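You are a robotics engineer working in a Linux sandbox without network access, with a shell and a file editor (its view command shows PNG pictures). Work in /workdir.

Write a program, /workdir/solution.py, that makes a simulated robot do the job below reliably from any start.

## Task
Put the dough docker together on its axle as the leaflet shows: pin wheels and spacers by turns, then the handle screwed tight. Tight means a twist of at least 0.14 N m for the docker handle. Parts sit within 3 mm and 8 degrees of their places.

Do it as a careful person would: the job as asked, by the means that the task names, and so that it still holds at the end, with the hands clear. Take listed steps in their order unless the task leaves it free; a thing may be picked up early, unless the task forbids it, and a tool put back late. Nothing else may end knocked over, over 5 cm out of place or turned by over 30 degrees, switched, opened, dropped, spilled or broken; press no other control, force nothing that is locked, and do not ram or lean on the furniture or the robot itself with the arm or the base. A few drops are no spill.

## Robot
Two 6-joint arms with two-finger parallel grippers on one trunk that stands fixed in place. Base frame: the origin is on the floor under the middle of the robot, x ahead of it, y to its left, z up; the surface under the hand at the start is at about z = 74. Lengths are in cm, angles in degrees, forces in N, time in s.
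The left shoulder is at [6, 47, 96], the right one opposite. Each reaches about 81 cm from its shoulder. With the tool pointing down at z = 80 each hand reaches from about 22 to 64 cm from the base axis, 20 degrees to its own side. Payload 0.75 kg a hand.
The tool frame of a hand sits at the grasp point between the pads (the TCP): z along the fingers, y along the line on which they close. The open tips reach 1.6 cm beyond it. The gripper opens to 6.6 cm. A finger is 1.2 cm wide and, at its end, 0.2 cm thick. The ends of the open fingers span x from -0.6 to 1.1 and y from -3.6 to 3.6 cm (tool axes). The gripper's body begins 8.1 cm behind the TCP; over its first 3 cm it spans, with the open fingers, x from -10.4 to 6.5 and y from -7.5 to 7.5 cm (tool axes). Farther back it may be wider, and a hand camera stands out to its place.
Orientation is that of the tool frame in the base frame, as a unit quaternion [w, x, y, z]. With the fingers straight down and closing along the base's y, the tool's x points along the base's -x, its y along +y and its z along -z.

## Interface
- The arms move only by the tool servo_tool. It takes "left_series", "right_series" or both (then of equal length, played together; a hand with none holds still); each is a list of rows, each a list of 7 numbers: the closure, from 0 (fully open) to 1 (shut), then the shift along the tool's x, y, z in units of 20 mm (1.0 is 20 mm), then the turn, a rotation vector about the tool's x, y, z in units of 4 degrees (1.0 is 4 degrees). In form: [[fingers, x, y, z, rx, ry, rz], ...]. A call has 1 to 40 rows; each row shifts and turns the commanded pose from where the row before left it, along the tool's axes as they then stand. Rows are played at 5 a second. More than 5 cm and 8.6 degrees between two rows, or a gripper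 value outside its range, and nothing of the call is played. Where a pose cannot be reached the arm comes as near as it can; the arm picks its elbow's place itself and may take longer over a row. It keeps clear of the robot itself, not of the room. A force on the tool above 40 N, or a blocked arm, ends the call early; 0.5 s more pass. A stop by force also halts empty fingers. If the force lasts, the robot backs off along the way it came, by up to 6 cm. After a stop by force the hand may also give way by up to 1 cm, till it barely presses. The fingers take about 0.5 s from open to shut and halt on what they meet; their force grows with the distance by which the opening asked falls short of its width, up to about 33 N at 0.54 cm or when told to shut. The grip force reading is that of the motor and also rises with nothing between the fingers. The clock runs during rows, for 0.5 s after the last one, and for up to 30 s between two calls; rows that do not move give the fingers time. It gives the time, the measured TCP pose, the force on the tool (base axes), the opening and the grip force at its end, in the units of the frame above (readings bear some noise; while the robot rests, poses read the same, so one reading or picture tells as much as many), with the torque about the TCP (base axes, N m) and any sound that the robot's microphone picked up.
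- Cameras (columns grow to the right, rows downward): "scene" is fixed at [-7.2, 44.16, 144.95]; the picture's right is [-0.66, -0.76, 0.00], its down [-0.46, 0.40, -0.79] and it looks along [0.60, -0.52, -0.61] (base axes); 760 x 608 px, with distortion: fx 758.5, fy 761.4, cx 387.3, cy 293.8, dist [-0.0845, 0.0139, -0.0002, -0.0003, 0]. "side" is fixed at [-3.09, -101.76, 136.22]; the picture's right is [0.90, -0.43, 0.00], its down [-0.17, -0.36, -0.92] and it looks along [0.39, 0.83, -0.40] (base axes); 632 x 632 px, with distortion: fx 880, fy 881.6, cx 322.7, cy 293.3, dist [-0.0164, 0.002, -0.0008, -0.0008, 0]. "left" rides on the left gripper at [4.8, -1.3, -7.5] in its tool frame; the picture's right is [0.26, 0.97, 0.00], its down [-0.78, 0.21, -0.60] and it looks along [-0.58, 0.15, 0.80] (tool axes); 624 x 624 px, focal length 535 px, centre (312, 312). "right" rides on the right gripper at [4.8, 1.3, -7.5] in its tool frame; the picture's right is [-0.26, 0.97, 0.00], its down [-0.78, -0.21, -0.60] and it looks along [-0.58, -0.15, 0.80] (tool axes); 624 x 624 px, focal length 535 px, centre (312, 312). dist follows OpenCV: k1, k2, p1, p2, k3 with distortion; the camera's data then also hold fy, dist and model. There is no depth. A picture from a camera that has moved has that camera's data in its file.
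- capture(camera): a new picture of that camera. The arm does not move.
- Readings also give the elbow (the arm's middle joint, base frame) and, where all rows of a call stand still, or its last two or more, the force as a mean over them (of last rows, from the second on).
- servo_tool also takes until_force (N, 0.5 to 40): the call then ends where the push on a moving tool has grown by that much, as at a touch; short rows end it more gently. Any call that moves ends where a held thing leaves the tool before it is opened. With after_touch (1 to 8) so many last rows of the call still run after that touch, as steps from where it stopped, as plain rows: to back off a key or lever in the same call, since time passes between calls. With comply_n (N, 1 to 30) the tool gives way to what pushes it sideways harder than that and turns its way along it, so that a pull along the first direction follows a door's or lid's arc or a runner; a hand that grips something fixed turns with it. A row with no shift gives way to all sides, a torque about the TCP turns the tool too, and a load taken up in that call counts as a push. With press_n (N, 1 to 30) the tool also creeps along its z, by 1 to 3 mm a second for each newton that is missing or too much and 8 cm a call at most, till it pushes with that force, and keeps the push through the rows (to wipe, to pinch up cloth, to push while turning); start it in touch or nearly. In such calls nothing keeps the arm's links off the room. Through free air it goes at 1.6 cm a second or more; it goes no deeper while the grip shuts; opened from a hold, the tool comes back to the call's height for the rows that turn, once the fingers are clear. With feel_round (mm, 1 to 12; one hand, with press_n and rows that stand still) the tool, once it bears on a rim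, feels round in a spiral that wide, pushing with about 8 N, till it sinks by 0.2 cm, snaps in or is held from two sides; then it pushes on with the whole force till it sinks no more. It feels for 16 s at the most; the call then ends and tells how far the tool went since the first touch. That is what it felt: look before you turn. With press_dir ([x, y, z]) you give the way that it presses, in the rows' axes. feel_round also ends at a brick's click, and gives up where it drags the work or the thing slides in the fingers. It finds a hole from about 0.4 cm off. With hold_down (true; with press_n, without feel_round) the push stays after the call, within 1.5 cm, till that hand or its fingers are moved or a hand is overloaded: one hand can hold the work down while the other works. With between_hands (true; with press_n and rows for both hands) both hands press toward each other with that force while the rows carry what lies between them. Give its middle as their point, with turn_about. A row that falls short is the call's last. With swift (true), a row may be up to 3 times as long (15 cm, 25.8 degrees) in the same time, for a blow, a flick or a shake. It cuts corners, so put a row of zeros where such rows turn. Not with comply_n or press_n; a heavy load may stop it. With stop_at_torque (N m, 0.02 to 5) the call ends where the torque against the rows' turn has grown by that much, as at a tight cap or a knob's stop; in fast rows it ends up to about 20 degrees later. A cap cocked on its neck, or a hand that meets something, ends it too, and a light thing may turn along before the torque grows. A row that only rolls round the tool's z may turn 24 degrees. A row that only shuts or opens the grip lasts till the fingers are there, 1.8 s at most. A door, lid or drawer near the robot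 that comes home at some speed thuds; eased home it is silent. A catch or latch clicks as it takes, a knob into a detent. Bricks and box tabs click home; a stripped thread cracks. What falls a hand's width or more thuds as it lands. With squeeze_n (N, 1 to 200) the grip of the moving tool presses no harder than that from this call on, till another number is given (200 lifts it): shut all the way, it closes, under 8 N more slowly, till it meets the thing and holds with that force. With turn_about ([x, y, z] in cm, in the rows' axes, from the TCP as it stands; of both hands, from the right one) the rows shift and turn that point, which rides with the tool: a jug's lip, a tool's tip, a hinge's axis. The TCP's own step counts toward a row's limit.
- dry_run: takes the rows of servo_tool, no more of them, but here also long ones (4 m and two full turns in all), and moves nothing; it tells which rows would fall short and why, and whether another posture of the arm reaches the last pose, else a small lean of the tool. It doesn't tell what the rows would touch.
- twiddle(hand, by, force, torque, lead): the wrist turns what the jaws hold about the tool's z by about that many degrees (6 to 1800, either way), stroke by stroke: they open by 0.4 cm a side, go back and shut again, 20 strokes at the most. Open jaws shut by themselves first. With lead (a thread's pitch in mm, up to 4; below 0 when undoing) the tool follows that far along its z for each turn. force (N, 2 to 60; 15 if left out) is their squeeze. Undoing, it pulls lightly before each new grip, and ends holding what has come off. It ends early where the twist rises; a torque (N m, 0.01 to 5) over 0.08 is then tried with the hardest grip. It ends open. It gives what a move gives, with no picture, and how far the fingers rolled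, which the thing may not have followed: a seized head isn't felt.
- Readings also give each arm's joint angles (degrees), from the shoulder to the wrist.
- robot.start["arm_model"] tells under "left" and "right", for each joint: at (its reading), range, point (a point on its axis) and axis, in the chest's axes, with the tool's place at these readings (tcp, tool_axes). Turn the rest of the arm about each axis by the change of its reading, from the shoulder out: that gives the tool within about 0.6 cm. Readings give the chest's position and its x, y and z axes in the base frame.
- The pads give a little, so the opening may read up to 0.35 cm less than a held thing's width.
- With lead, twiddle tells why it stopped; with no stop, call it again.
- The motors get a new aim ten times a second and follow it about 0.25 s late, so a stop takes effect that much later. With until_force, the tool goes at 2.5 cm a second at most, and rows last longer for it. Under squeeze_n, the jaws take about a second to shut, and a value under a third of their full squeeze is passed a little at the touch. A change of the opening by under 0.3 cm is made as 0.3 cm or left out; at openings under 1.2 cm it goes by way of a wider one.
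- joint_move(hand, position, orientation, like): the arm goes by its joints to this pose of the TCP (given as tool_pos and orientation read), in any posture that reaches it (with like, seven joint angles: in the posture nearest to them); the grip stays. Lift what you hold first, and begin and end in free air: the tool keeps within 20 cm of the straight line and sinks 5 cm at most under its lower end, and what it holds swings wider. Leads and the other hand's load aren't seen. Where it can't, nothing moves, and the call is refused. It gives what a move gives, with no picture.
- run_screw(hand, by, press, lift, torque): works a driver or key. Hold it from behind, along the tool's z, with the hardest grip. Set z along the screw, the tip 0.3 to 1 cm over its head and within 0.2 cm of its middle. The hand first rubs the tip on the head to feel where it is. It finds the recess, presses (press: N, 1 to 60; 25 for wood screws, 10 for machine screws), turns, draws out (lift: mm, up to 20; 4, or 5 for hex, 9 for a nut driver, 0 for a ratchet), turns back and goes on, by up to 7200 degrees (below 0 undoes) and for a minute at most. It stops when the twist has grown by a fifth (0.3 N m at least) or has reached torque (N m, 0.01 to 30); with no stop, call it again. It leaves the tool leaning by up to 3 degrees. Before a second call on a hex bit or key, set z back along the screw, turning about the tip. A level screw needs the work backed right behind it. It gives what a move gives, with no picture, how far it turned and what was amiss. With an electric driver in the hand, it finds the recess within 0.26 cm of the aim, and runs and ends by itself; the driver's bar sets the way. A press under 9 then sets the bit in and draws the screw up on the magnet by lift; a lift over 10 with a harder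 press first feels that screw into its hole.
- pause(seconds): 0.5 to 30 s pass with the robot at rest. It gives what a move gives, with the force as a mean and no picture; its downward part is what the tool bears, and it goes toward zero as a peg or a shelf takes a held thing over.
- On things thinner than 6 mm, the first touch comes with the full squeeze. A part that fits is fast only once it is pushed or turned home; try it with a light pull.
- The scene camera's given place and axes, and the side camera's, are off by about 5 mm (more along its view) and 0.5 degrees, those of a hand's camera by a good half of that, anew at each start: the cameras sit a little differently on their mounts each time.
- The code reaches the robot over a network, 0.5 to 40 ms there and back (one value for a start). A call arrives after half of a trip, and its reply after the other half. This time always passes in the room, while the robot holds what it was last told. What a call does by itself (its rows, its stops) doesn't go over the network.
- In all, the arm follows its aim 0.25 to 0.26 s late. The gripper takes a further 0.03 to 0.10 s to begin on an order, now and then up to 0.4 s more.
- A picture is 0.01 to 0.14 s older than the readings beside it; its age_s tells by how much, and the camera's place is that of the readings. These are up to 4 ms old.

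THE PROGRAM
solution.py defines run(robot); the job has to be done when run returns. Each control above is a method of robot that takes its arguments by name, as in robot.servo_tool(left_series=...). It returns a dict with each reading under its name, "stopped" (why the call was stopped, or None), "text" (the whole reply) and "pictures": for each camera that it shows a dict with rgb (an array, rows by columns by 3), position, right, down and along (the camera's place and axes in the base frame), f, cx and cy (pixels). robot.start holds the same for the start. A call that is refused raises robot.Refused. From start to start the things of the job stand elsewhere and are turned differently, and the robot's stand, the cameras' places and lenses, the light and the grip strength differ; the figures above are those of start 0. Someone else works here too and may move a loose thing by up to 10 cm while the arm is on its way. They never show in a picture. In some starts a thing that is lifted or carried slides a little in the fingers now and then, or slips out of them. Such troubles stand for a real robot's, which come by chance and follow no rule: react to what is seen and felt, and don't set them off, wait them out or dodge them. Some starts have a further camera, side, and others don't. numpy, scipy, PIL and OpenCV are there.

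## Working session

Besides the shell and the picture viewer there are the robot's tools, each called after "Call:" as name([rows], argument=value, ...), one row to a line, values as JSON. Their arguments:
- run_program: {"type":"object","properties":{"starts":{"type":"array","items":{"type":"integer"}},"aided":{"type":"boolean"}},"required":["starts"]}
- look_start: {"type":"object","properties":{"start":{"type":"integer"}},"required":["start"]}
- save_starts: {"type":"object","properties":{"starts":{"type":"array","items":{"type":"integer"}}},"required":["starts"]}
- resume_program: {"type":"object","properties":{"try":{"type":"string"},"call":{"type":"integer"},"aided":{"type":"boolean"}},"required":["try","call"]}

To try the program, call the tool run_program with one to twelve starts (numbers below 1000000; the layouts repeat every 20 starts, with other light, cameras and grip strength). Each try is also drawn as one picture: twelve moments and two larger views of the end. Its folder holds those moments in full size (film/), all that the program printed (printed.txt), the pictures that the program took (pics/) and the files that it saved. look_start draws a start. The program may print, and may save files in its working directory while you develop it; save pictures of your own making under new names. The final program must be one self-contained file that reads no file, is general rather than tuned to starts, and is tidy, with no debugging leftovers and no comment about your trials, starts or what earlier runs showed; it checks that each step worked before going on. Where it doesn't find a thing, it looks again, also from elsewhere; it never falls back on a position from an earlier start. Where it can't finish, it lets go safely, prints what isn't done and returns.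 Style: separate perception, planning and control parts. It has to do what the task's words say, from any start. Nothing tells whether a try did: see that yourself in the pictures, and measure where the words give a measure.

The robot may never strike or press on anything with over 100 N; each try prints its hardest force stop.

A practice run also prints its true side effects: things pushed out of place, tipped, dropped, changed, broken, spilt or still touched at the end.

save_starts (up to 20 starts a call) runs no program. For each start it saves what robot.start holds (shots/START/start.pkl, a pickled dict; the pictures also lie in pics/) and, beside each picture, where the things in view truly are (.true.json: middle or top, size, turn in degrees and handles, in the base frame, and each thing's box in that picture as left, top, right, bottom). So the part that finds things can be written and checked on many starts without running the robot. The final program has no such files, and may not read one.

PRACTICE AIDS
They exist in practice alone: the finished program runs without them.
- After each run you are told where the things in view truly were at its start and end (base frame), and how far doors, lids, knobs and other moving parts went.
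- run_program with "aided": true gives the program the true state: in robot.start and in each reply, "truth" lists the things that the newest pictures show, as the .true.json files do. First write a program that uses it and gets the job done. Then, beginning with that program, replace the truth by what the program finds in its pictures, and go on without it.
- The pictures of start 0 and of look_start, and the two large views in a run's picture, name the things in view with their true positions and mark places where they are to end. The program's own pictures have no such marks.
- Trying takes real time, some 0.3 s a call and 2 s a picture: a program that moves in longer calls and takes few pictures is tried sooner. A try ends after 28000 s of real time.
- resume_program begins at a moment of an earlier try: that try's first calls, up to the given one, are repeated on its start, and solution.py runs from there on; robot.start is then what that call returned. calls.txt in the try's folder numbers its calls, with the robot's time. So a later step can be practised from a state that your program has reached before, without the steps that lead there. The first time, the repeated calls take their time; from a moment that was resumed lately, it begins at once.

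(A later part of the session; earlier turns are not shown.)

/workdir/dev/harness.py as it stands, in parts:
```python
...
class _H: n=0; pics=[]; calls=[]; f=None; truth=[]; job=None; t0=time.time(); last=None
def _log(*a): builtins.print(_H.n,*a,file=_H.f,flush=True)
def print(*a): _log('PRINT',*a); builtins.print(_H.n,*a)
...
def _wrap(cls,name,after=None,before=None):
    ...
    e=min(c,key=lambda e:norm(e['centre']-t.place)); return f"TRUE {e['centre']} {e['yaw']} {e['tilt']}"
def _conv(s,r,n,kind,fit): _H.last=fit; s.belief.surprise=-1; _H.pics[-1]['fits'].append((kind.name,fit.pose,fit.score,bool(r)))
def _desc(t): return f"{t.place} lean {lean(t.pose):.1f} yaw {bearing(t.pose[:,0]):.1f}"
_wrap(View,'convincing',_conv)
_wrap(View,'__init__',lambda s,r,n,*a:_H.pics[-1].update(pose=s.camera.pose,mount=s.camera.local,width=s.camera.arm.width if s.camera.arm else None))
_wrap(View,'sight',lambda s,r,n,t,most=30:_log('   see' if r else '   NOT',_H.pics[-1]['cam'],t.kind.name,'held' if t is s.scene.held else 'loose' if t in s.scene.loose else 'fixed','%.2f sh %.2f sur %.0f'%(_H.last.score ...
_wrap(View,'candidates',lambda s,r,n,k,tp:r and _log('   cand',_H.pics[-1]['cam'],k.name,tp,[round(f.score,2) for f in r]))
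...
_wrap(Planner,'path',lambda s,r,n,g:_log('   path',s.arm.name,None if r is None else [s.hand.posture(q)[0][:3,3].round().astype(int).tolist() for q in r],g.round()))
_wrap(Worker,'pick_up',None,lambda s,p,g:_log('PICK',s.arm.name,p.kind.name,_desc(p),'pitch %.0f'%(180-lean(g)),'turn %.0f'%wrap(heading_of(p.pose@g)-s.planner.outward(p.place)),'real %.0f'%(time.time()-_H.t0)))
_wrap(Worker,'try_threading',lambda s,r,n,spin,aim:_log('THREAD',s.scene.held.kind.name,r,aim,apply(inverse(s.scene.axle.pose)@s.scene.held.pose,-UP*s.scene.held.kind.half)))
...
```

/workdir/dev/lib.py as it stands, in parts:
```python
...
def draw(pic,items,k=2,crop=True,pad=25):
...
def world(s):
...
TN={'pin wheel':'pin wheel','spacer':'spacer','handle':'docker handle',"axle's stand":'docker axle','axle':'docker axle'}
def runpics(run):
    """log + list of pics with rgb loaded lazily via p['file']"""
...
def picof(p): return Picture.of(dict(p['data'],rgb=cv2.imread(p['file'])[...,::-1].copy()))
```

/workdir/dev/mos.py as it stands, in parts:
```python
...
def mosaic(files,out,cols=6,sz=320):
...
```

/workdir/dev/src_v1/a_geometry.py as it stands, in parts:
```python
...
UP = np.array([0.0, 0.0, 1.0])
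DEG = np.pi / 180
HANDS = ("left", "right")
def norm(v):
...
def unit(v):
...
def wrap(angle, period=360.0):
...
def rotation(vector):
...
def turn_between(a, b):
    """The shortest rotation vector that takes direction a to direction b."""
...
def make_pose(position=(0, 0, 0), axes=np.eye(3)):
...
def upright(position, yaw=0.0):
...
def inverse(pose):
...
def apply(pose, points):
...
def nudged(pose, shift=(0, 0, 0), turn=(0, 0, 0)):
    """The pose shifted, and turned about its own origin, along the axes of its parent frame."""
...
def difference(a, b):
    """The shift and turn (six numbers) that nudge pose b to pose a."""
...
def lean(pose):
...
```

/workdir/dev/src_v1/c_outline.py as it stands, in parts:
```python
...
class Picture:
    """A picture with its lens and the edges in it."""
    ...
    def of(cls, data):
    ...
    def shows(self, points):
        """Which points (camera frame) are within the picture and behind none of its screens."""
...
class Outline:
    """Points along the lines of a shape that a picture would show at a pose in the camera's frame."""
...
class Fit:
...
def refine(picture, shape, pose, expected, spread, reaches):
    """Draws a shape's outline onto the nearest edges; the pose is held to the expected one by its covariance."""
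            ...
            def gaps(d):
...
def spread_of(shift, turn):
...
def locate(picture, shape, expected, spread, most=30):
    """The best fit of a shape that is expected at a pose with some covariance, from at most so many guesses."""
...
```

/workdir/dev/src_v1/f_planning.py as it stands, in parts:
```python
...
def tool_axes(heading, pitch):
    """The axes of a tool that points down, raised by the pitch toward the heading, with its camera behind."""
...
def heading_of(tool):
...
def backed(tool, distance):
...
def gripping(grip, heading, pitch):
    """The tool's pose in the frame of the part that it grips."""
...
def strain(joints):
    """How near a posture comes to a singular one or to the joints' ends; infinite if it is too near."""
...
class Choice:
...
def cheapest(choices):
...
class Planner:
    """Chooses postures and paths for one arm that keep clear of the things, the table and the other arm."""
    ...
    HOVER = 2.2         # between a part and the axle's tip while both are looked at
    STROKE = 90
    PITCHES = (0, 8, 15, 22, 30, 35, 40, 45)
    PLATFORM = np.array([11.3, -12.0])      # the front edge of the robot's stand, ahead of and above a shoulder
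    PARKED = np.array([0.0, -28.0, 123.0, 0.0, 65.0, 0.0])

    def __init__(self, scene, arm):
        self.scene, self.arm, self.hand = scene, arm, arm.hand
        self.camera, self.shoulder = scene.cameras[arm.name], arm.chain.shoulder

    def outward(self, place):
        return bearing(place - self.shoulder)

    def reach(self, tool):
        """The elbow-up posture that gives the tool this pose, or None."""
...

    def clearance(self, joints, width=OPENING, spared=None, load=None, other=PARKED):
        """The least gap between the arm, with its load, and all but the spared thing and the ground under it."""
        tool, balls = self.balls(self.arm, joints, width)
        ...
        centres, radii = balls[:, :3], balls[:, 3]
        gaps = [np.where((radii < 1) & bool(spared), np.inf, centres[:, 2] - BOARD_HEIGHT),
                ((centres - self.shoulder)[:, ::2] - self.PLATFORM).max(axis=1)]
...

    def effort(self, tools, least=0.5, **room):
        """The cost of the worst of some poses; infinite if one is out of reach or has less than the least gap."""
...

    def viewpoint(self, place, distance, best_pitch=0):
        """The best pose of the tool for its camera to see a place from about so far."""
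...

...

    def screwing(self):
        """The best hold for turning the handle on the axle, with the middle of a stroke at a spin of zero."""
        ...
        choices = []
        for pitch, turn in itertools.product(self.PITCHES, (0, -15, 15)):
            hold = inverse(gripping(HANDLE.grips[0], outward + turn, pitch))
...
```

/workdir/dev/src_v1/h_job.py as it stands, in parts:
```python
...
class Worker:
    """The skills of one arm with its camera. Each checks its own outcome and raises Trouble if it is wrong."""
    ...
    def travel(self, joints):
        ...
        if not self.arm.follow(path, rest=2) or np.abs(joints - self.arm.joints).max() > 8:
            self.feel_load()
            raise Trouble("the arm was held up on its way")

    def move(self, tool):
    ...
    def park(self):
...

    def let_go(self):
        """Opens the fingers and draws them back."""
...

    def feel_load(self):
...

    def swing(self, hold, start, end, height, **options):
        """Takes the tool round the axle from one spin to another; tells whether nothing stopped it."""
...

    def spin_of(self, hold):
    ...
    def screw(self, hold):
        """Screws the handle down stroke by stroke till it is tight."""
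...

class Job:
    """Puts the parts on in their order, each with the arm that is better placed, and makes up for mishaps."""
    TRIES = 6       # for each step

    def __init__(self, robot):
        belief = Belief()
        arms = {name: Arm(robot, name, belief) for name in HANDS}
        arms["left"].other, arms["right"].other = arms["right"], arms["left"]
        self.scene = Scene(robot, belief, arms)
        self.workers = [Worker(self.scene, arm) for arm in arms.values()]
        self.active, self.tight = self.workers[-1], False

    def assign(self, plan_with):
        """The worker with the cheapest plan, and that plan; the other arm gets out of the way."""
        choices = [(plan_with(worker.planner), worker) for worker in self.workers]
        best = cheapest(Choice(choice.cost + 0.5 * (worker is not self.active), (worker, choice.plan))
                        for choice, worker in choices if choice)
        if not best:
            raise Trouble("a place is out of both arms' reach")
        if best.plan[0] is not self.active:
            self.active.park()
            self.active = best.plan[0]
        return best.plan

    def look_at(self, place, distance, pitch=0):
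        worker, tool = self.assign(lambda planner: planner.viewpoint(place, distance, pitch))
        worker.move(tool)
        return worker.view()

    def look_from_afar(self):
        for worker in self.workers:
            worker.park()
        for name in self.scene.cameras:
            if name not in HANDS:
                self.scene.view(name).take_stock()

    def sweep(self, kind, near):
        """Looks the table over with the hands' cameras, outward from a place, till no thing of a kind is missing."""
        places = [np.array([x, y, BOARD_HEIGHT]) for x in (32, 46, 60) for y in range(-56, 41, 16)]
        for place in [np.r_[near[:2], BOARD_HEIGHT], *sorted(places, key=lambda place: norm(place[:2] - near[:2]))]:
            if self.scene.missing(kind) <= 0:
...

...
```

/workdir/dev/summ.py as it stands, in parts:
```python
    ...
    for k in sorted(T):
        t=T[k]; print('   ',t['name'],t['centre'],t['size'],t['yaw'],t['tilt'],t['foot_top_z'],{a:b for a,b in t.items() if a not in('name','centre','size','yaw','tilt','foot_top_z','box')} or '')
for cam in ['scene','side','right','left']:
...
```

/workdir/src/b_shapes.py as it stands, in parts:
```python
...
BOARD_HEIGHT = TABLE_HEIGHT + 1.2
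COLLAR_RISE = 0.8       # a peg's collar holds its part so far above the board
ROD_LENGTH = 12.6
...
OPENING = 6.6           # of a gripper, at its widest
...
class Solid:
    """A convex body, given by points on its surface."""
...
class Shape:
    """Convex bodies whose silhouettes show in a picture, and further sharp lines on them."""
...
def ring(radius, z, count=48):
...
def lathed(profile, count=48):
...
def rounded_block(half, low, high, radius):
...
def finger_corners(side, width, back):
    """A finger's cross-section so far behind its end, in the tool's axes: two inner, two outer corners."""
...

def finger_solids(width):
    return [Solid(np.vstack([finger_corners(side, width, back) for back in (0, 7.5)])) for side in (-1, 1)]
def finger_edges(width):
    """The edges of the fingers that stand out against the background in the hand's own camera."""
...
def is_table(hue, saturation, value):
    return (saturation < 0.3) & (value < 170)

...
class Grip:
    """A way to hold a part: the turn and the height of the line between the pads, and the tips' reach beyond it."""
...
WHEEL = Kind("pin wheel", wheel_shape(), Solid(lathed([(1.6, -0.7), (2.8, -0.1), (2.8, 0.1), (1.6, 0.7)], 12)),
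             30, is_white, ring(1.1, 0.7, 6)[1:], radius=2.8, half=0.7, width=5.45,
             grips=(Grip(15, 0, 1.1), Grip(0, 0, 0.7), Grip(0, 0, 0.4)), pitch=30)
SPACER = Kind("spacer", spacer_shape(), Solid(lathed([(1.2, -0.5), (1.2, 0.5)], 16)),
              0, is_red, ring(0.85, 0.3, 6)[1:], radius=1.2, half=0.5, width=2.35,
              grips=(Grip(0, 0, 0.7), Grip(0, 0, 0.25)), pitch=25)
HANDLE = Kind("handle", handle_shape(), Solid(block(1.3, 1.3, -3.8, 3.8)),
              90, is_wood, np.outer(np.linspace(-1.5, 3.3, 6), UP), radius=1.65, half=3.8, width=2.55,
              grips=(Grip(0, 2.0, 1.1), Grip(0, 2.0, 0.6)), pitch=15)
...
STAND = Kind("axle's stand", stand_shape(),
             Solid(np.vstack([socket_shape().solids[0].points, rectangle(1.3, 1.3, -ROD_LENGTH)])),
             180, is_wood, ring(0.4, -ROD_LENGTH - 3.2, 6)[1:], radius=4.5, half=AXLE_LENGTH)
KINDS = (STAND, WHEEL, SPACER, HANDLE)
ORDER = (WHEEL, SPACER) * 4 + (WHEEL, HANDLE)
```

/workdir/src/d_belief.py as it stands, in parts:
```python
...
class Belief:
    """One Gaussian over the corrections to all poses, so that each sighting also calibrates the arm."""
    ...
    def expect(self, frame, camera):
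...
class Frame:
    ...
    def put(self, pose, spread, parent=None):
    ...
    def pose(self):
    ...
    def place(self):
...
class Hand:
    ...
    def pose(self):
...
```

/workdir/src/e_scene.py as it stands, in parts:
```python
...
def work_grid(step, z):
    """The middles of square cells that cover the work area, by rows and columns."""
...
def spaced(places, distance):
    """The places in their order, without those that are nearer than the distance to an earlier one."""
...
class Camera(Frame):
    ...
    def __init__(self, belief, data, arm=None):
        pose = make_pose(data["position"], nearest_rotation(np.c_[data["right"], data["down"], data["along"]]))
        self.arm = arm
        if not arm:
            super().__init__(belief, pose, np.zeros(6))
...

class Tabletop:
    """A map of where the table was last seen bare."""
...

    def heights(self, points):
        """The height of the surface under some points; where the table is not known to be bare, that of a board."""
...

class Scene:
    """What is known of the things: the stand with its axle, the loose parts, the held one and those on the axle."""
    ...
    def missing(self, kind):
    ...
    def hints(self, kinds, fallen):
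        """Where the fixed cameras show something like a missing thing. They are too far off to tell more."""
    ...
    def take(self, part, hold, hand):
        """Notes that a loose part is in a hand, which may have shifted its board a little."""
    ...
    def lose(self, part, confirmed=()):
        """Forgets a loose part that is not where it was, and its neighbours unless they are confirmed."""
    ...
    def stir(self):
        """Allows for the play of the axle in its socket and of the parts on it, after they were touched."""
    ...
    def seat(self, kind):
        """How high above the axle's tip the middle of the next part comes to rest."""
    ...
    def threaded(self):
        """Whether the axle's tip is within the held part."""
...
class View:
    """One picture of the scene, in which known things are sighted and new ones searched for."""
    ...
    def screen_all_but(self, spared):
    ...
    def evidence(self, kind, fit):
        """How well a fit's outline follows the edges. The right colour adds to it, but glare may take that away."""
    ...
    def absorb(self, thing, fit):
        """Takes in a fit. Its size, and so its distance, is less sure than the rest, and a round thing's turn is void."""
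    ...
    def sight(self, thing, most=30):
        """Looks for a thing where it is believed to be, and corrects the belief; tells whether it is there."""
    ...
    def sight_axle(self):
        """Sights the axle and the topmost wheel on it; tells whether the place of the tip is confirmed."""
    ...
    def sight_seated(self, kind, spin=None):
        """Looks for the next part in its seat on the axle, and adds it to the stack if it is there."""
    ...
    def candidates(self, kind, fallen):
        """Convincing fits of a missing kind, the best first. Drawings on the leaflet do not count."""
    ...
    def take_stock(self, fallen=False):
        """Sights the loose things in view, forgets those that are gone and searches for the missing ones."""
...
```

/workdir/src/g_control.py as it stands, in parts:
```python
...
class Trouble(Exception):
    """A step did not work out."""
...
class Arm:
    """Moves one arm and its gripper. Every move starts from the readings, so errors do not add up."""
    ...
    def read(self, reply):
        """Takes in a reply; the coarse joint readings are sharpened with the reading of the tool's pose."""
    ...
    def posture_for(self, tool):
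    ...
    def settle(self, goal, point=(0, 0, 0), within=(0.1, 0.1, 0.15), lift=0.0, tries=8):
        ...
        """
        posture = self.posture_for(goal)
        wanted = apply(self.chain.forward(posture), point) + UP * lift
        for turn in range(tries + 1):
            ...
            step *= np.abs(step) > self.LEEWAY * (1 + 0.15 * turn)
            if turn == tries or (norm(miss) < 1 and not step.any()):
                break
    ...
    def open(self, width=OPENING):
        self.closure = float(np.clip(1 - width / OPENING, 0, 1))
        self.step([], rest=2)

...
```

```bash
cd /workdir && cat > dev/ed.py <<'E'
def sub(path,*pairs):
    p='/workdir/src/'+path if '/' not in path else path; s=open(p).read()
    for a,b in pairs:
        assert s.count(a)==1,(path,a,s.count(a)); s=s.replace(a,b)
    open(p,'w').write(s)
def between(path,a,b):
    s=open('/workdir/src/'+path if '/' not in path else path).read(); i=s.index(a); return s[i:s.index(b,i) if b else None]
E
cd dev && python3 - <<'E'
from ed import *
sub('b_shapes.py',("Grip(0, 0, 0.25))","Grip(0, 0.2, 0.3))"),("Grip(0, 0, 0.4))","Grip(0, 0, 0.35))"),("(value < 170)","(value < 140)"),
("def finger_solids(width):","""def fingertips(width):
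    return np.vstack([finger_corners(side, width, 0) for side in (-1, 1)])


def finger_solids(width):"""))
sub('e_scene.py',
(between('e_scene.py','    def heights(self','class Scene'),'''    def bare(self, points):
        cells = (points[:, :2] - self.points[0, 0, :2]) / self.STEP
        return ndimage.map_coordinates(self.room, cells.T, order=1).min() > 0.3


'''),
(between('e_scene.py','        self.arm = arm\n        if not arm','class Tabletop'),'''        self.arm, self.lens = arm, Picture.of(data)
        if not arm:
            super().__init__(belief, pose, np.zeros(6))
            return
        super().__init__(belief, inverse(arm.tool) @ pose, [0.3] * 3 + [0.4] * 3, arm.hand)
        fit = locate(self.lens, finger_edges(arm.width), *belief.expect(arm.hand, self))
        if fit.score > 0.4:
            belief.absorb(arm.hand, self, fit, spread_of(0.02, 0.4))

    def would_see(self, points, held):
        """The share of some points, given in the tool's axes, that would show past the fingers and a held part."""
        into_camera = inverse(self.local)
        self.lens.screens[:] = [(finger, into_camera) for finger in finger_solids(held.kind.width)]
        self.lens.screens.append((held.kind.bulk, into_camera @ held.local))
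        return self.lens.shows(apply(into_camera, points)).mean()


'''))
F='f_planning.py'
sub(F,
("    PITCHES = (0, 8, 15, 22, 30, 35, 40, 45)\n",""),
("arm.chain.shoulder\n\n    def outward","arm.chain.shoulder\n        self.failed_grasps = []\n\n    def outward"),
('''load=None, other=PARKED):
        """The least gap between the arm, with its load, and all but the spared thing and the ground under it."""''',
'''low=False, load=None, other=PARKED):
        """The least gap between the arm, with its load, and all but the spared thing. Low fingers may near the table."""'''),
("(radii < 1) & bool(spared)","(radii < 1) & low"),
(between(F,'    def viewpoint(','    def screwing('),'''    def viewpoint(self, place, distance, best_pitch=0, best_turn=0):
        """The best pose of the tool for its camera to see a place from about so far."""
        headroom = BOARD_HEIGHT + (COLLAR_RISE + 2 * HANDLE.half + 3.5) * self.scene.missing(HANDLE)
        choices = []
        for pitch, turn, stretch in itertools.product((0, 12, 24, 36, 48), (0, -25, 25), (1.0, 1.25, 1.5)):
            axes = tool_axes(self.outward(place) + best_turn + turn, pitch)
            tool = make_pose(place - axes @ apply(self.camera.local, unit([0, -0.2, 1]) * distance * stretch), axes)
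            if tool[2, 3] > headroom:
                cost = ((pitch - best_pitch) / 20) ** 2 + (turn / 25) ** 2 + 6 * stretch
                choices.append(Choice(cost + self.effort([tool], least=2.5), tool))
        return cheapest(choices)

    def grasps(self, part, grip, pitch):
        """The choices of a tool's pose, in a part's frame, for one grip and pitch."""
        kind, support = part.kind, part.support
        floor = part.lowest - COLLAR_RISE * (support > BOARD_HEIGHT)
        for face, heading in itertools.product(kind.faces, np.arange(grip.turn, 360, kind.period or 15)):
            grasp = face @ gripping(grip, heading, pitch)
            tool = part.pose @ grasp
            tips = apply(tool, fingertips(kind.opening))
            if tool[2, 2] < -0.6 and tips[:, 2].min() > floor + 0.03:
                risks = sum(norm(difference(tool, failed) / [2, 2, 2, 30, 30, 30]) < 1 for failed in self.failed_grasps)
                risks += support < BOARD_HEIGHT and not self.scene.tabletop.bare(tips)
                tools = [tool, backed(tool, self.APPROACH), nudged(tool, UP * self.LIFT)]
                yield Choice(self.effort(tools, width=kind.opening, spared=part, low=True) + 4 * risks, grasp)

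    def best_grasp(self, part, pitches, plan_sequel):
        choices = []
        for rank, grip in enumerate(part.kind.grips):
            for pitch in pitches:
                grasp = cheapest(self.grasps(part, grip, pitch))
                if grasp and (sequel := plan_sequel(part.kind, inverse(gripping(grip, grip.turn, pitch)))):
                    choices.append(Choice(grasp.cost + sequel.cost + rank, grasp.plan))
            if choices and cheapest(choices).cost < rank + 2.5:
                break
        return cheapest(choices)

    def pick(self, part):
        """The best grasp of a part with which it can also be put on the axle."""
        return self.best_grasp(part, (0, 8, 15, 22, 30, 35, 40, 45), self.threading)

    def rescue(self, part):
        """The best grasp of a badly lying part with which it can be set down upright in a better place."""
        return self.best_grasp(part, np.arange(-90, 91, 7.5), self.placing)

    def free_spots(self):
        """Bare places on the table near the stand, well within the reach of the arm that is nearer to it."""
        stand, tabletop = self.scene.stand.place, self.scene.tabletop
        shoulder = min(self.shoulder, self.arm.other.chain.shoulder, key=lambda place: norm(place - stand))
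        spots = tabletop.points[tabletop.room > OPENING / 2 + 0.9]
        spots = spots[(spots[:, 0] > shoulder[0] + self.PLATFORM[0] + 10) & (spots[:, 0] < stand[0] + 11)]
        spots = [spot for spot in spots if norm((spot - stand)[:2]) > 9 and 28 < norm((spot - shoulder)[:2]) < 60]
        return list(itertools.islice(spaced(sorted(spots, key=lambda spot: norm(spot - stand)), 8), 6))

    def placing(self, kind, hold):
        """The best pose of the tool to set a held part down on the table. A ring may lean, since it drops flat."""
        choices, spots = [], self.free_spots()
        for leaning in (0,) if kind is HANDLE else (0, 17, 34):
            tool = make_pose(axes=rotation(leaning * unit(turn_between(-hold[2, :3], UP)))) @ inverse(hold)
            lowest = apply(tool, np.vstack([apply(hold, kind.bulk.points), fingertips(kind.opening)]))[:, 2].min()
            for spot, spin in itertools.product(spots, range(0, 360, 20)):
                goal = upright(spot + UP * (0.15 - lowest), spin) @ tool
                tools = [goal, backed(goal, self.APPROACH), nudged(goal, UP * self.APPROACH)]
                choices.append(Choice(self.effort(tools, width=kind.opening, low=True) + (leaning / 20) ** 2, goal))
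        return cheapest(choices)

    def on_axle(self, hold, spin, height):
        """The tool's pose that has a held part on the axle's line, its middle so high above the tip."""
        return self.scene.axle.pose @ upright(UP * height, spin) @ inverse(hold)

    def threading(self, kind, hold):
        """The best spin to put a held part on the axle with; each wheel's pins go over the last one's gaps."""
        pitch = np.arctan2(-hold[0, 2], -hold[2, 2]) / DEG
        first = kind.period / 2 * sum(part.kind is kind for part in self.scene.stack)
        choices = []
        for spin in np.arange(0, 360, kind.period if kind is WHEEL else 15) + first:
            tools = [self.on_axle(hold, spin, height + self.HOVER) for height in (kind.half, self.scene.seat(kind))]
            turn = wrap(heading_of(tools[0]) - self.outward(self.scene.axle.place))
            if abs(turn) < 40 and -10 < pitch < 51:     # otherwise the camera cannot guide it
                at_tip, at_seat = (self.effort([tool], least=0.2, width=kind.width) for tool in tools)
                cost = max(at_tip, min(at_seat, 8)) + (turn / 40) ** 2 + ((pitch - kind.pitch) / 15) ** 2
                choices.append(Choice(cost, spin))
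        return cheapest(choices)

    def over_tip(self, part, spin):
        return self.on_axle(part.local, spin, part.kind.half + self.HOVER)

    def beside_tip(self, part, spin):
        """A pose from which the camera gets a second view of the axle's tip past a held part."""
        over = self.over_tip(part, spin)
        tip = apply(self.scene.axle.pose, lathed([(0.5, z) for z in (0, -0.7, -1.4, -3)], 4))
        tools = [nudged(over, rotation(UP * heading_of(over)) @ [ahead, side, -0.6])
                 for ahead in (0, -1.2, -2.4, -3.6) for side in (3.5, -3.5)]
        return max((tool for tool in tools if np.isfinite(self.effort([tool], width=part.kind.width))), default=over,
                   key=lambda tool: self.camera.would_see(apply(inverse(tool), tip), part) - strain(self.reach(tool)) / 10)

    def release_height(self, part, spin):
        """How near to its seat the hand can bring a held ring."""
        for height in np.arange(self.scene.seat(part.kind) + 0.1, -part.kind.half, 0.4):
            if np.isfinite(self.effort([self.on_axle(part.local, spin, height)], least=0.2, width=part.kind.width)):
                return height
        return -part.kind.half

'''),
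("itertools.product(self.PITCHES, (0, -15, 15))","itertools.product((0, 8, 15, 22, 30, 35, 40, 45), (0, -15, 15))"))
sub(F,("self.best_grasp(part, (0, 8, 15, 22, 30, 35, 40, 45),","self.best_grasp(part, self.PITCHES,"),("itertools.product((0, 8, 15, 22, 30, 35, 40, 45), (0, -15, 15))","itertools.product(self.PITCHES, (0, -15, 15))"),
("    STROKE = 90\n","    STROKE = 90\n    PITCHES = (0, 8, 15, 22, 30, 35, 40, 45)\n"))
sub('g_control.py',
("        posture = self.posture_for(goal)\n        wanted","        posture, unloaded = self.posture_for(goal), self.force\n        wanted"),
("if turn == tries or (norm(miss) < 1 and not step.any()):","if turn == tries or (norm(miss) < 1 and not step.any()) or norm(self.force - unloaded) > self.GUARD:"))
H='h_job.py'
sub(H,
("            self.feel_load()\n            raise Trouble(\"the arm was held","            raise Trouble(\"the arm was held"),
(between(H,'    def let_go(','    def swing('),'''    def lift(self, height):
        self.arm.glide(nudged(self.arm.tool, UP * height))

    def let_go(self, width=OPENING):
        """Opens the fingers so wide, draws them back and then opens them fully."""
        self.scene.held = None
        self.arm.open(width)
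        for distance in (Planner.APPROACH, Planner.APPROACH / 2):
            if np.isfinite(strain(self.planner.reach(backed(self.arm.tool, distance)))):
                self.arm.glide(backed(self.arm.tool, distance))
                break
        if width < OPENING:
            self.arm.open()

    def view_load(self):
        """Finds anew how the held part sits in the fingers, since it may slide in them; returns the view."""
        part, view = self.scene.held, self.view()
        for spread, most in (([0.15, 0.08, 0.15, 2.0, 4.0, 2.0], 30), ([0.5, 0.15, 0.5, 6.0, 16.0, 6.0], 400)):
            part.put(part.local, spread, self.arm.hand)
            if view.sight(part, most):
                return view
        raise Trouble(f"the {part.kind.name} cannot be made out in the fingers")

    def close_on(self, kind, tool):
        """Brings the fingers round a part from just behind the given pose, and shuts them."""
        self.arm.open(kind.opening)
        for distance, within in ((Planner.APPROACH / 2, 0.25), (0.0, 0.12)):
            if not self.arm.glide(backed(tool, distance)):
                raise Trouble(f"the fingers did not get round the {kind.name}")
            self.arm.settle(backed(tool, distance), within=within)
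        self.arm.shut(self.SQUEEZE)
        if abs(self.arm.width - kind.width) > 0.45:
            raise Trouble(f"the fingers did not close squarely on the {kind.name}")

    def pick_up(self, part, grasp):
        """Takes a loose part with the tool at the pose grasp in the part's frame."""
        self.move(backed(part.pose @ grasp, Planner.APPROACH))
        if not self.view().sight(part):
            self.scene.lose(part)
            raise Trouble(f"the {part.kind.name} is no longer where it was")
        try:
            self.close_on(part.kind, part.pose @ grasp)
        except Trouble:
            self.planner.failed_grasps.append(part.pose @ grasp)
            self.scene.loose.remove(part)
            self.let_go(part.kind.opening)
            raise
        holds = [inverse(grasp) @ face for face in part.kind.faces]
        self.scene.take(part, min(holds, key=lambda hold: hold[2, 2]), self.arm.hand)
        self.lift(Planner.LIFT)
        self.view_load()

    def put_down(self):
        """Sets the held part down on the bare table."""
        part = self.scene.held
        choice = self.planner.placing(part.kind, part.local)
        if not choice:
            raise Trouble(f"there is no place to set the {part.kind.name} down")
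        self.move(nudged(choice.plan, UP * Planner.APPROACH))
        if self.arm.glide(nudged(choice.plan, UP * 0.3)):
            self.arm.settle(choice.plan, within=(0.6, 0.6, 0.12), tries=3)
        self.let_go(part.kind.opening)

    def free_hand(self):
        """Leaves the hand open and empty without letting anything fall."""
        if self.scene.held and self.arm.holding and not self.scene.threaded():
            self.put_down()
        elif self.arm.closure > 0:
            self.let_go()

    def line_up(self):
        """Brings the held part over the axle, looking at both; returns the spin to put it on with."""
        part = self.scene.held
        choice = self.planner.threading(part.kind, part.local)
        if not choice:
            raise Trouble(f"the {part.kind.name} sits too crookedly in the fingers")
        self.scene.stir()
        seen = False
        for lookout in (self.planner.beside_tip, self.planner.over_tip):
            self.move(lookout(part, choice.plan))
            seen |= self.view_load().sight_axle()
        if not seen:
            raise Trouble("the axle cannot be made out")
        return choice.plan

    def try_threading(self, spin, aim):
        """Lowers the held part gently over the axle's tip; tells whether it went on, and lifts it again if not."""
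        part, half = self.scene.held, self.scene.held.kind.half
        mouth = apply(part.local, -UP * half)
        entering = nudged(self.planner.on_axle(part.local, spin, half - 0.2), aim)
        self.arm.glide(nudged(entering, UP * 1.3))
        self.arm.settle(entering, mouth, (0.12, 0.12, 0.35), lift=0.9)
        self.arm.settle(entering, mouth, (0.06, 0.06, 0.15), lift=0.45)
        self.arm.sink(mouth, self.scene.axle.place[2] - 0.85)
        self.view_load()
        if self.scene.threaded():
            return True
        self.lift(Planner.HOVER)
        return False

    def mount(self):
        """Puts the held part on the axle and makes sure that it sits there."""
        part = self.scene.held
        for aim in (np.zeros(3), np.zeros(3), *ring(0.17, 0, 5)[1:]):
            spin = self.line_up()
            if self.try_threading(spin, aim):
                break
        else:
            raise Trouble(f"the {part.kind.name} does not go on the axle")
        if part.kind is not HANDLE:
            self.arm.glide(self.planner.on_axle(part.local, spin, self.planner.release_height(part, spin)))
        spin = self.spin_of(part.local)
        self.let_go()
        self.scene.stir()
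        if not self.view().sight_seated(part.kind, spin):
            raise Trouble(f"the {part.kind.name} does not show in its seat")

'''),
(between(H,'class Job:',None),'''class Job:
    """Puts the parts on in their order, each with the arm that is better placed, and makes up for mishaps."""
    TRIES = 7       # for each step

    def __init__(self, robot):
        belief = Belief()
        arms = {name: Arm(robot, name, belief) for name in HANDS}
        arms["left"].other, arms["right"].other = arms["right"], arms["left"]
        self.scene = Scene(robot, belief, arms)
        self.workers = [Worker(self.scene, arm) for arm in arms.values()]
        self.active = self.workers[-1]
        self.surveyed = self.tight = False
        self.tries = collections.Counter()

    @property
    def step(self):
        return len(self.scene.stack)

    def assign(self, plan_with):
        """Makes the worker with the cheapest plan the active one, after the other has got out of the way.

        Returns that plan, or None if neither has one.
        """
        choices = [(plan_with(worker.planner), worker) for worker in self.workers]
        best = cheapest(Choice(choice.cost + 0.5 * (worker is not self.active), (worker, choice.plan))
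                        for choice, worker in choices if choice)
        if not best:
            return None
        self.activate(best.plan[0])
        return best.plan[1]

    def activate(self, worker):
        if worker is not self.active:
            self.active.park()
            self.active = worker

    def look_at(self, place, distance, pitch=0):
        """A view of a place, from another side in each try; None if no hand's camera can get one."""
        turn = (0, 30, -30)[self.tries[self.step] % 3]
        tool = self.assign(lambda planner: planner.viewpoint(place, distance, pitch, turn))
        if tool is None:
            return None
        self.active.move(tool)
        return self.active.view()

    def leads(self, kinds, fallen):
        """Places to search: under the hand if something may have fallen, where the fixed cameras hint, then all."""
        near = np.r_[self.active.arm.tool[:2, 3], BOARD_HEIGHT]
        if fallen:
            yield near
        self.active.park()
        yield from self.scene.hints(kinds, fallen)
        yield from sorted(work_grid(20, BOARD_HEIGHT).reshape(-1, 3), key=lambda place: norm(place - near))

    def search(self, kinds=KINDS, fallen=False):
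        """Looks round with the hands' cameras till no thing of these kinds is missing, or no place is left."""
        places = spaced(self.leads(kinds, fallen), 7)
        while any(map(self.scene.missing, kinds)) and (place := next(places, None)) is not None:
            if view := self.look_at(np.r_[place[:2], BOARD_HEIGHT], 32):
                view.take_stock(fallen)

    def survey(self):
        """Finds all things, and lets each arm learn its errors from a look at the stand."""
        for worker in self.workers:
            worker.park()
        self.search([STAND])
        if not self.scene.stand:
            raise Trouble("the axle is nowhere to be seen")
        for worker in sorted(self.workers, key=lambda worker: worker is not self.active):
            if choice := worker.planner.viewpoint(self.scene.stand.place - UP * ROD_LENGTH, 30, 15):
                self.activate(worker)
                worker.move(choice.plan)
                worker.view().take_stock()
        self.search()
        self.surveyed = True

    def fetch(self, kind, plan_grasp):
        """Has the part of a kind that is easiest to take looked at and picked up; tells whether there is one."""
        def easiest(planner):
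            grasps = [(plan_grasp(planner, part), part) for part in self.scene.loose if part.kind is kind]
            return cheapest(Choice(grasp.cost, part) for grasp, part in grasps if grasp)
        if not (part := self.assign(easiest)):
            return False
        worker, known = self.active, len(self.scene.loose)
        if choice := worker.planner.viewpoint(part.place, 21, 15):
            worker.move(choice.plan)
            worker.view().take_stock()
        if part not in self.scene.loose or len(self.scene.loose) < known:
            raise Trouble("things are no longer where they were")
        if not (grasp := plan_grasp(worker.planner, part)):
            raise Trouble(f"the {kind.name} is harder to get at than it seemed")
        worker.pick_up(part, grasp.plan)
        return True

    def add(self, kind):
        """Puts a part of this kind on the axle. One that lies badly is first set down properly."""
        if not self.fetch(kind, Planner.pick):
            if not any(part.kind is kind for part in self.scene.loose):
                raise Trouble(f"the next {kind.name} is nowhere to be seen")
            if not self.fetch(kind, Planner.rescue):
                raise Trouble(f"no hand can get at the next {kind.name}")
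            self.active.put_down()
            raise Trouble(f"the {kind.name} had to be set down for a better grip")
        self.active.mount()

    def advance(self):
        """Takes the next step."""
        if not self.surveyed:
            self.survey()
        elif self.step < len(ORDER):
            self.add(ORDER[self.step])
        elif (hold := self.assign(Planner.screwing)) is None:
            raise Trouble("no hand can turn the handle")
        else:
            self.active.screw(hold)
            self.tight = True

    def recover(self):
        """Frees the hand after a mishap, and finds out where things are now."""
        self.active.free_hand()
        if not self.surveyed:
            return
        del self.scene.stack[len(ORDER) - 1:]       # a handle that is not tight may have turned or come off
        self.scene.stir()
        kind = ORDER[self.step]
        if self.scene.missing(kind):
            if view := self.look_at(apply(self.scene.axle.pose, UP * self.scene.seat(kind)), 20, 25):
                view.sight_seated(kind)
        self.search(fallen=True)

    def carry_out(self):
        """Works till the handle is tight; raises the last Trouble of a step that keeps failing."""
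        upset = False
        while not self.tight:
            try:
                if upset:
                    self.recover()
                self.advance()
                upset = False
            except Trouble as trouble:
                upset = True
                self.tries[self.step] += 1
                if self.tries[self.step] >= self.TRIES:
                    raise
                print(f"Trying again, as {trouble}.")

    def withdraw(self):
        self.active.free_hand()
        self.active.park()

    def outcome(self):
        if self.tight:
            return "The dough docker is put together and its handle is tight."
        steps = [f"putting on a {kind.name}" for kind in ORDER[self.step:]] + ["screwing the handle tight"]
        return f"Not done: {', '.join(steps)}."


def run(robot):
    job = Job(robot)
    for stage, failure in ((job.carry_out, "Giving up"), (job.withdraw, "The hand stays where it is")):
        try:
            stage()
        except Trouble as trouble:
            print(f"{failure}, as {trouble}.")
    print(job.outcome())
'''))
sub('g_control.py',('''        self.closure = float(np.clip(1 - width / OPENING, 0, 1))
        self.step([], rest=2)''','''        if self.closure != 1 - width / OPENING:
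            self.closure = 1 - width / OPENING
            self.step([], rest=2)'''))
sub('/workdir/dev/harness.py',
("_H.last=fit; s.belief.surprise=-1; _H.pics[-1]['fits'].append((kind.name,fit.pose,fit.score,bool(r)))","_H.last=fit; _H.ev=r; _H.pics[-1]['fits'].append((kind.name,fit.pose,fit.score,bool(r>.62)))"),
("_wrap(View,'convincing',_conv)","_wrap(View,'evidence',_conv)"),
("'%.2f sh %.2f sur %.0f'%(_H.last.score,_H.last.share,s.belief.surprise)","'%.2f sh %.2f ev %.2f'%(_H.last.score,_H.last.share,_H.ev)"),
("'real %.0f'%(time.time()-_H.t0)))","'tool %.0f'%(180-lean(p.pose@g)),'tcp',g[:3,3],'real %.0f'%(time.time()-_H.t0)))\n_wrap(Worker,'put_down',lambda s,r,n:_log('PUTDOWN',s.arm.tool[:3,3],'tool %.0f'%(180-lean(s.arm.tool))))"))
E
cat > t1.py <<'E'
# fallen-part discovery on recorded pictures
from lib import *
import multiprocessing as mp
cv2.setNumThreads(1)
def one(a):
    run,n=a; L,P=runpics(run); p=P[n]; sc,arms=world(L['start']); cam=sc.cameras[p['cam']]; out=[]
    if cam.arm:
        cam.arm.read([c[2] for c in L['calls'][:n] if c[0]!='capture'][-1]); cam.put(p['mount'],np.zeros(6),cam.arm.hand)
        cam.pose_at=lambda v:p['pose']
    v=View(sc,cam,picof(p))
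    for k in (WHEEL,SPACER,HANDLE):
        t0=time.time(); T=[t for t in p['truth'] if t['name']==TN[k.name] and t['centre'][2]>70]; used=[]; o=[]
        for f in v.candidates(k,True):
            W=cam.pose@f.pose; t=min(T,key=lambda t:norm(t['centre']-W[:3,3]),default=None); e=norm(t['centre']-W[:3,3]) if t else 99
            if e<(1.6 if cam.arm else 4):
                dup=t in used; used.append(t)
                if t['tilt']>3 or dup or abs(t['foot_top_z'][0]-76)>.1 or lean(W)>8: o.append(f"{'dup' if dup else ''}[{v.evidence(k,f):.2f} e{e:.1f} {lean(W):.0f}/{t['tilt']}]")
            else: o.append(f"FALSE {v.evidence(k,f):.2f}")
        v.screen_all_but(None)
        for t in T:
            c=inverse(cam.pose)@make_pose(t['centre'])
            if t not in used and t['tilt']>3 and Outline(v.picture,k.shape,c).share>.8: o.append(f"MISS({t['tilt']},d{c[2,3]:.0f})")
        out.append(f"{k.name[0]} {time.time()-t0:.0f}s "+' '.join(o))
    return f"{run[-3:]} {n} {p['cam']} "+' | '.join(out)
J=[('016_start120',n) for n in (25,43,45,140,142,41,148)]+[('016_start124',n) for n in (43,45,111,113,129,131,127)]+[('016_start137',n) for n in (147,149,145)]
for l in mp.Pool(2).imap(one,J): print(l,flush=True)
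E
export OMP_NUM_THREADS=1 OPENBLAS_NUM_THREADS=1; time python3 t1.py
```

```text
120 25 right p 4s  | s 0s [0.99 e0.4 92/90] | h 2s 
120 43 right p 6s  | s 0s  | h 4s [1.01 e0.4 89/90] FALSE 0.90 FALSE 0.74
120 45 right p 7s  | s 0s  | h 2s [0.97 e0.5 91/90] FALSE 0.93
120 140 left p 5s [1.00 e0.3 0/0] | s 1s [1.06 e0.8 1/0] [1.06 e0.4 95/90] [1.02 e0.3 2/0] dup[0.88 e0.8 8/90] | h 5s [1.05 e0.2 89/90]
120 142 left p 5s  | s 1s [1.03 e0.2 95/90] [1.02 e0.1 2/0] | h 4s 
120 41 scene p 8s  | s 1s [1.00 e1.4 93/90] dup[0.69 e1.3 23/90] dup[0.64 e2.0 27/0] FALSE 0.63 | h 6s [1.05 e1.3 89/90] FALSE 0.79 dup[0.78 e2.7 86/90] FALSE 0.70 FALSE 0.61 FALSE 0.60 FALSE 0.58
120 148 side p 17s [0.68 e1.8 1/0] [0.64 e3.8 26/0] FALSE 0.57 | s 0s [0.98 e0.5 1/0] [0.90 e1.6 88/0] [0.85 e0.6 89/90] dup[0.66 e2.3 91/0] | h 5s [0.83 e0.4 92/90] dup[0.70 e1.9 88/90] FALSE 0.69 dup[0.68 e1.5 88/90] FALSE 0.61 FALSE 0.60 FALSE 0.59
124 43 right p 3s  | s 0s [1.06 e1.5 18/0] | h 3s [0.86 e1.6 98/90] dup[0.76 e1.5 87/90]
124 45 right p 4s  | s 0s  | h 3s [0.96 e1.4 97/90]
124 111 left p 3s [0.97 e0.4 11/11] | s 1s [1.08 e0.6 2/0] dup[1.08 e0.4 2/0] FALSE 0.97 FALSE 0.95 FALSE 0.91 dup[0.88 e0.8 99/0] FALSE 0.81 FALSE 0.81 FALSE 0.75 | h 3s FALSE 0.73 MISS(90,d58)
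124 113 left p 8s [0.97 e0.3 11/11] | s 1s [1.09 e0.4 2/0] FALSE 0.94 FALSE 0.91 FALSE 0.80 FALSE 0.85 FALSE 0.83 [0.74 e0.7 26/0] FALSE 0.74 | h 5s [0.86 e1.6 91/90] FALSE 0.75
124 129 right p 4s  | s 0s [1.11 e0.9 91/90] FALSE 1.02 FALSE 1.00 | h 2s FALSE 0.91 [0.78 e1.2 92/90]
124 131 right p 4s  | s 1s [1.15 e0.7 92/90] [1.08 e0.2 89/0] | h 3s 
124 127 scene p 5s [0.84 e1.3 10/11] | s 0s [1.06 e1.5 91/90] dup[0.72 e0.8 21/90] | h 7s [0.91 e1.3 91/90] dup[0.72 e1.7 91/90] FALSE 0.58 FALSE 0.63 FALSE 0.63 FALSE 0.58
137 147 right p 5s [0.96 e0.7 0/0] [0.94 e0.7 11/11] | s 0s  | h 3s 
137 149 right p 5s [0.96 e0.7 0/0] [0.93 e0.7 11/11] [0.77 e0.7 0/0] | s 0s  | h 3s 
137 145 scene p 8s [0.66 e3.5 3/0] FALSE 0.62 FALSE 0.61 FALSE 0.61 MISS(11,d130) | s 1s [1.05 e2.8 86/180] [0.99 e2.6 91/0] [0.98 e3.3 89/0] [0.98 e2.9 90/0] dup[0.60 e3.7 89/0] | h 6s [0.64 e2.5 91/90] FALSE 0.61 FALSE 0.57
real	1m35.393s
user	2m59.809s
sys	0m0.587s
```

```bash
cd /workdir/dev && export OMP_NUM_THREADS=1 OPENBLAS_NUM_THREADS=1; cat > t2.py <<'E'
from lib import *
ims=[]
for run,n in (('016_start120',43),('016_start120',45),('016_start124',43),('016_start124',129)):
    L,P=runpics(run); p=P[n]; sc,arms=world(L['start']); cam=sc.cameras[p['cam']]
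    cam.arm.read([c[2] for c in L['calls'][:n] if c[0]!='capture'][-1]); cam.put(p['mount'],np.zeros(6),cam.arm.hand); cam.pose_at=lambda v:p['pose']
    v=View(sc,cam,picof(p))
    for f in v.candidates(HANDLE,True)[:2]:
        W=cam.pose@f.pose; print(n,round(f.score,2),round(v.evidence(HANDLE,f),2),W[:3,3],W[:3,2]); ims.append(draw(v.picture,[(HANDLE.shape,f.pose)]))
mosaic(ims,'m.png',4,300)
E
python3 t2.py
```

```text
43 0.86 1.01 [42.7  -8.29 75.02] [-0.74  0.67  0.01]
43 0.75 0.9 [41.81 -6.99 74.33] [ 0.75 -0.66 -0.03]
45 0.82 0.97 [42.78 -8.35 74.85] [-0.73  0.69 -0.02]
45 0.78 0.93 [41.64 -7.2  74.76] [ 0.74 -0.68  0.01]
43 0.71 0.86 [ 47.9  -26.3   75.13] [-0.71 -0.69 -0.14]
43 0.61 0.76 [ 46.11 -27.56  76.03] [0.75 0.67 0.05]
129 0.76 0.91 [ 46.64 -28.03  75.28] [ 0.73  0.68 -0.  ]
129 0.63 0.78 [ 46.72 -26.24  77.48] [-0.71 -0.7  -0.04]
```

View /workdir/dev/m.png

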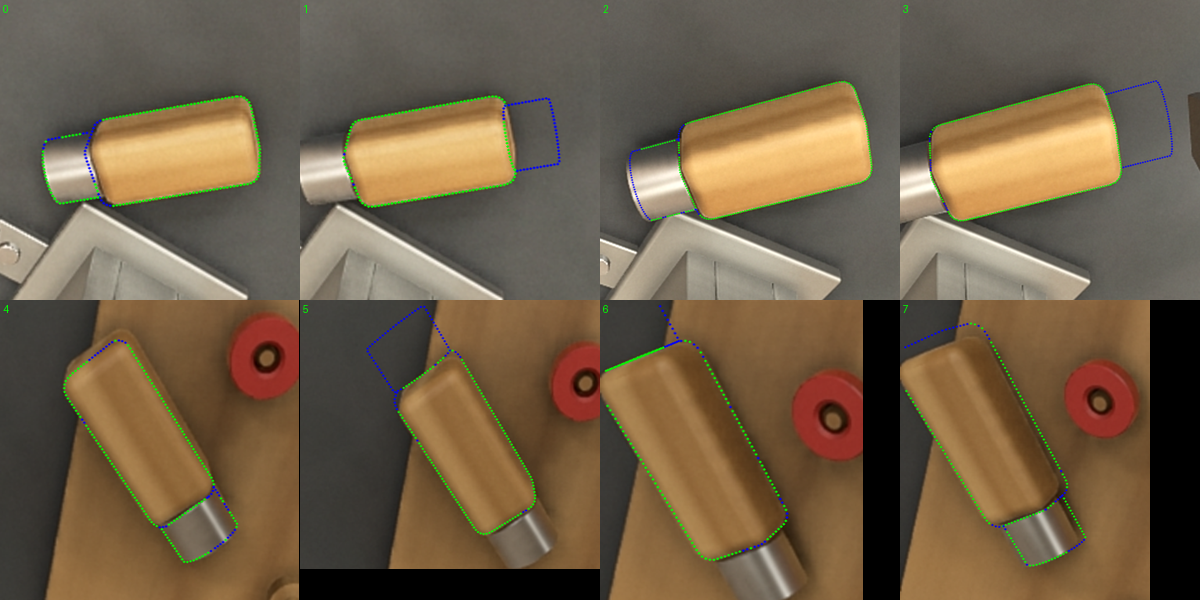

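```bash
cd /workdir/dev && export OMP_NUM_THREADS=1 OPENBLAS_NUM_THREADS=1; cat > t3.py <<'E'
from lib import *
D=[]
for r in ('014_start100','014_start102','014_start107','014_start108','014_start110','014_start111','014_start113'):
    L,P=runpics(r)
    for p in P.values():
        for f in p['fits']:
            if f[0]=='handle' and f[3] and f[1][2,3]<22: D.append((picof(p),f[1],p)); 
for pic,pose,p in D: pic.screens[:]=[(f,inverse(p['mount'])) for f in finger_solids(p['width'])]
D=D[:45]; print(len(D))
def test(zb=-2.2,rn=1.2,rr=.45,zn=-3.8):
    sh=Shape([Solid(rounded_block(1.3,zb,3.8,rr)),Solid(lathed([(rn,zn),(rn,zb)]))])
    return round(np.mean([refine(pic,sh,pose,pose,spread_of(.3,3),(4,2.5,2)).score for pic,pose,p in D]),3)
print('zb',[(z,test(zb=z)) for z in (-2.3,-2.2,-2.1,-2.0,-1.9)])
print('rn',[(z,test(zb=-2.1,rn=z)) for z in (1.15,1.2,1.25)])
print('rr',[(z,test(zb=-2.1,rr=z)) for z in (.4,.45,.5,.55,.6)])
E
python3 t3.py
```

```text
45
zb [(-2.3, np.float64(0.788)), (-2.2, np.float64(0.8)), (-2.1, np.float64(0.818)), (-2.0, np.float64(0.861)), (-1.9, np.float64(0.841))]
rn [(1.15, np.float64(0.796)), (1.2, np.float64(0.818)), (1.25, np.float64(0.834))]
rr [(0.4, np.float64(0.774)), (0.45, np.float64(0.818)), (0.5, np.float64(0.852)), (0.55, np.float64(0.854)), (0.6, np.float64(0.807))]
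```

```bash
cd /workdir/dev && export OMP_NUM_THREADS=1 OPENBLAS_NUM_THREADS=1; sed -i '/^print(.zb/,$d' t3.py; cat >> t3.py <<'E'
for zb in (-2.05,-2.0,-1.95):
    print(zb,[(rn,rr,float(test(zb,rn,rr))) for rn in (1.15,1.2,1.25) for rr in (.5,.55)])
E
python3 t3.py
```

```text
45
-2.05 [(1.15, 0.5, 0.83), (1.15, 0.55, 0.842), (1.2, 0.5, 0.873), (1.2, 0.55, 0.863), (1.25, 0.5, 0.849), (1.25, 0.55, 0.818)]
-2.0 [(1.15, 0.5, 0.854), (1.15, 0.55, 0.852), (1.2, 0.5, 0.876), (1.2, 0.55, 0.857), (1.25, 0.5, 0.826), (1.25, 0.55, 0.798)]
-1.95 [(1.15, 0.5, 0.863), (1.15, 0.55, 0.852), (1.2, 0.5, 0.864), (1.2, 0.55, 0.834), (1.25, 0.5, 0.81), (1.25, 0.55, 0.789)]
```

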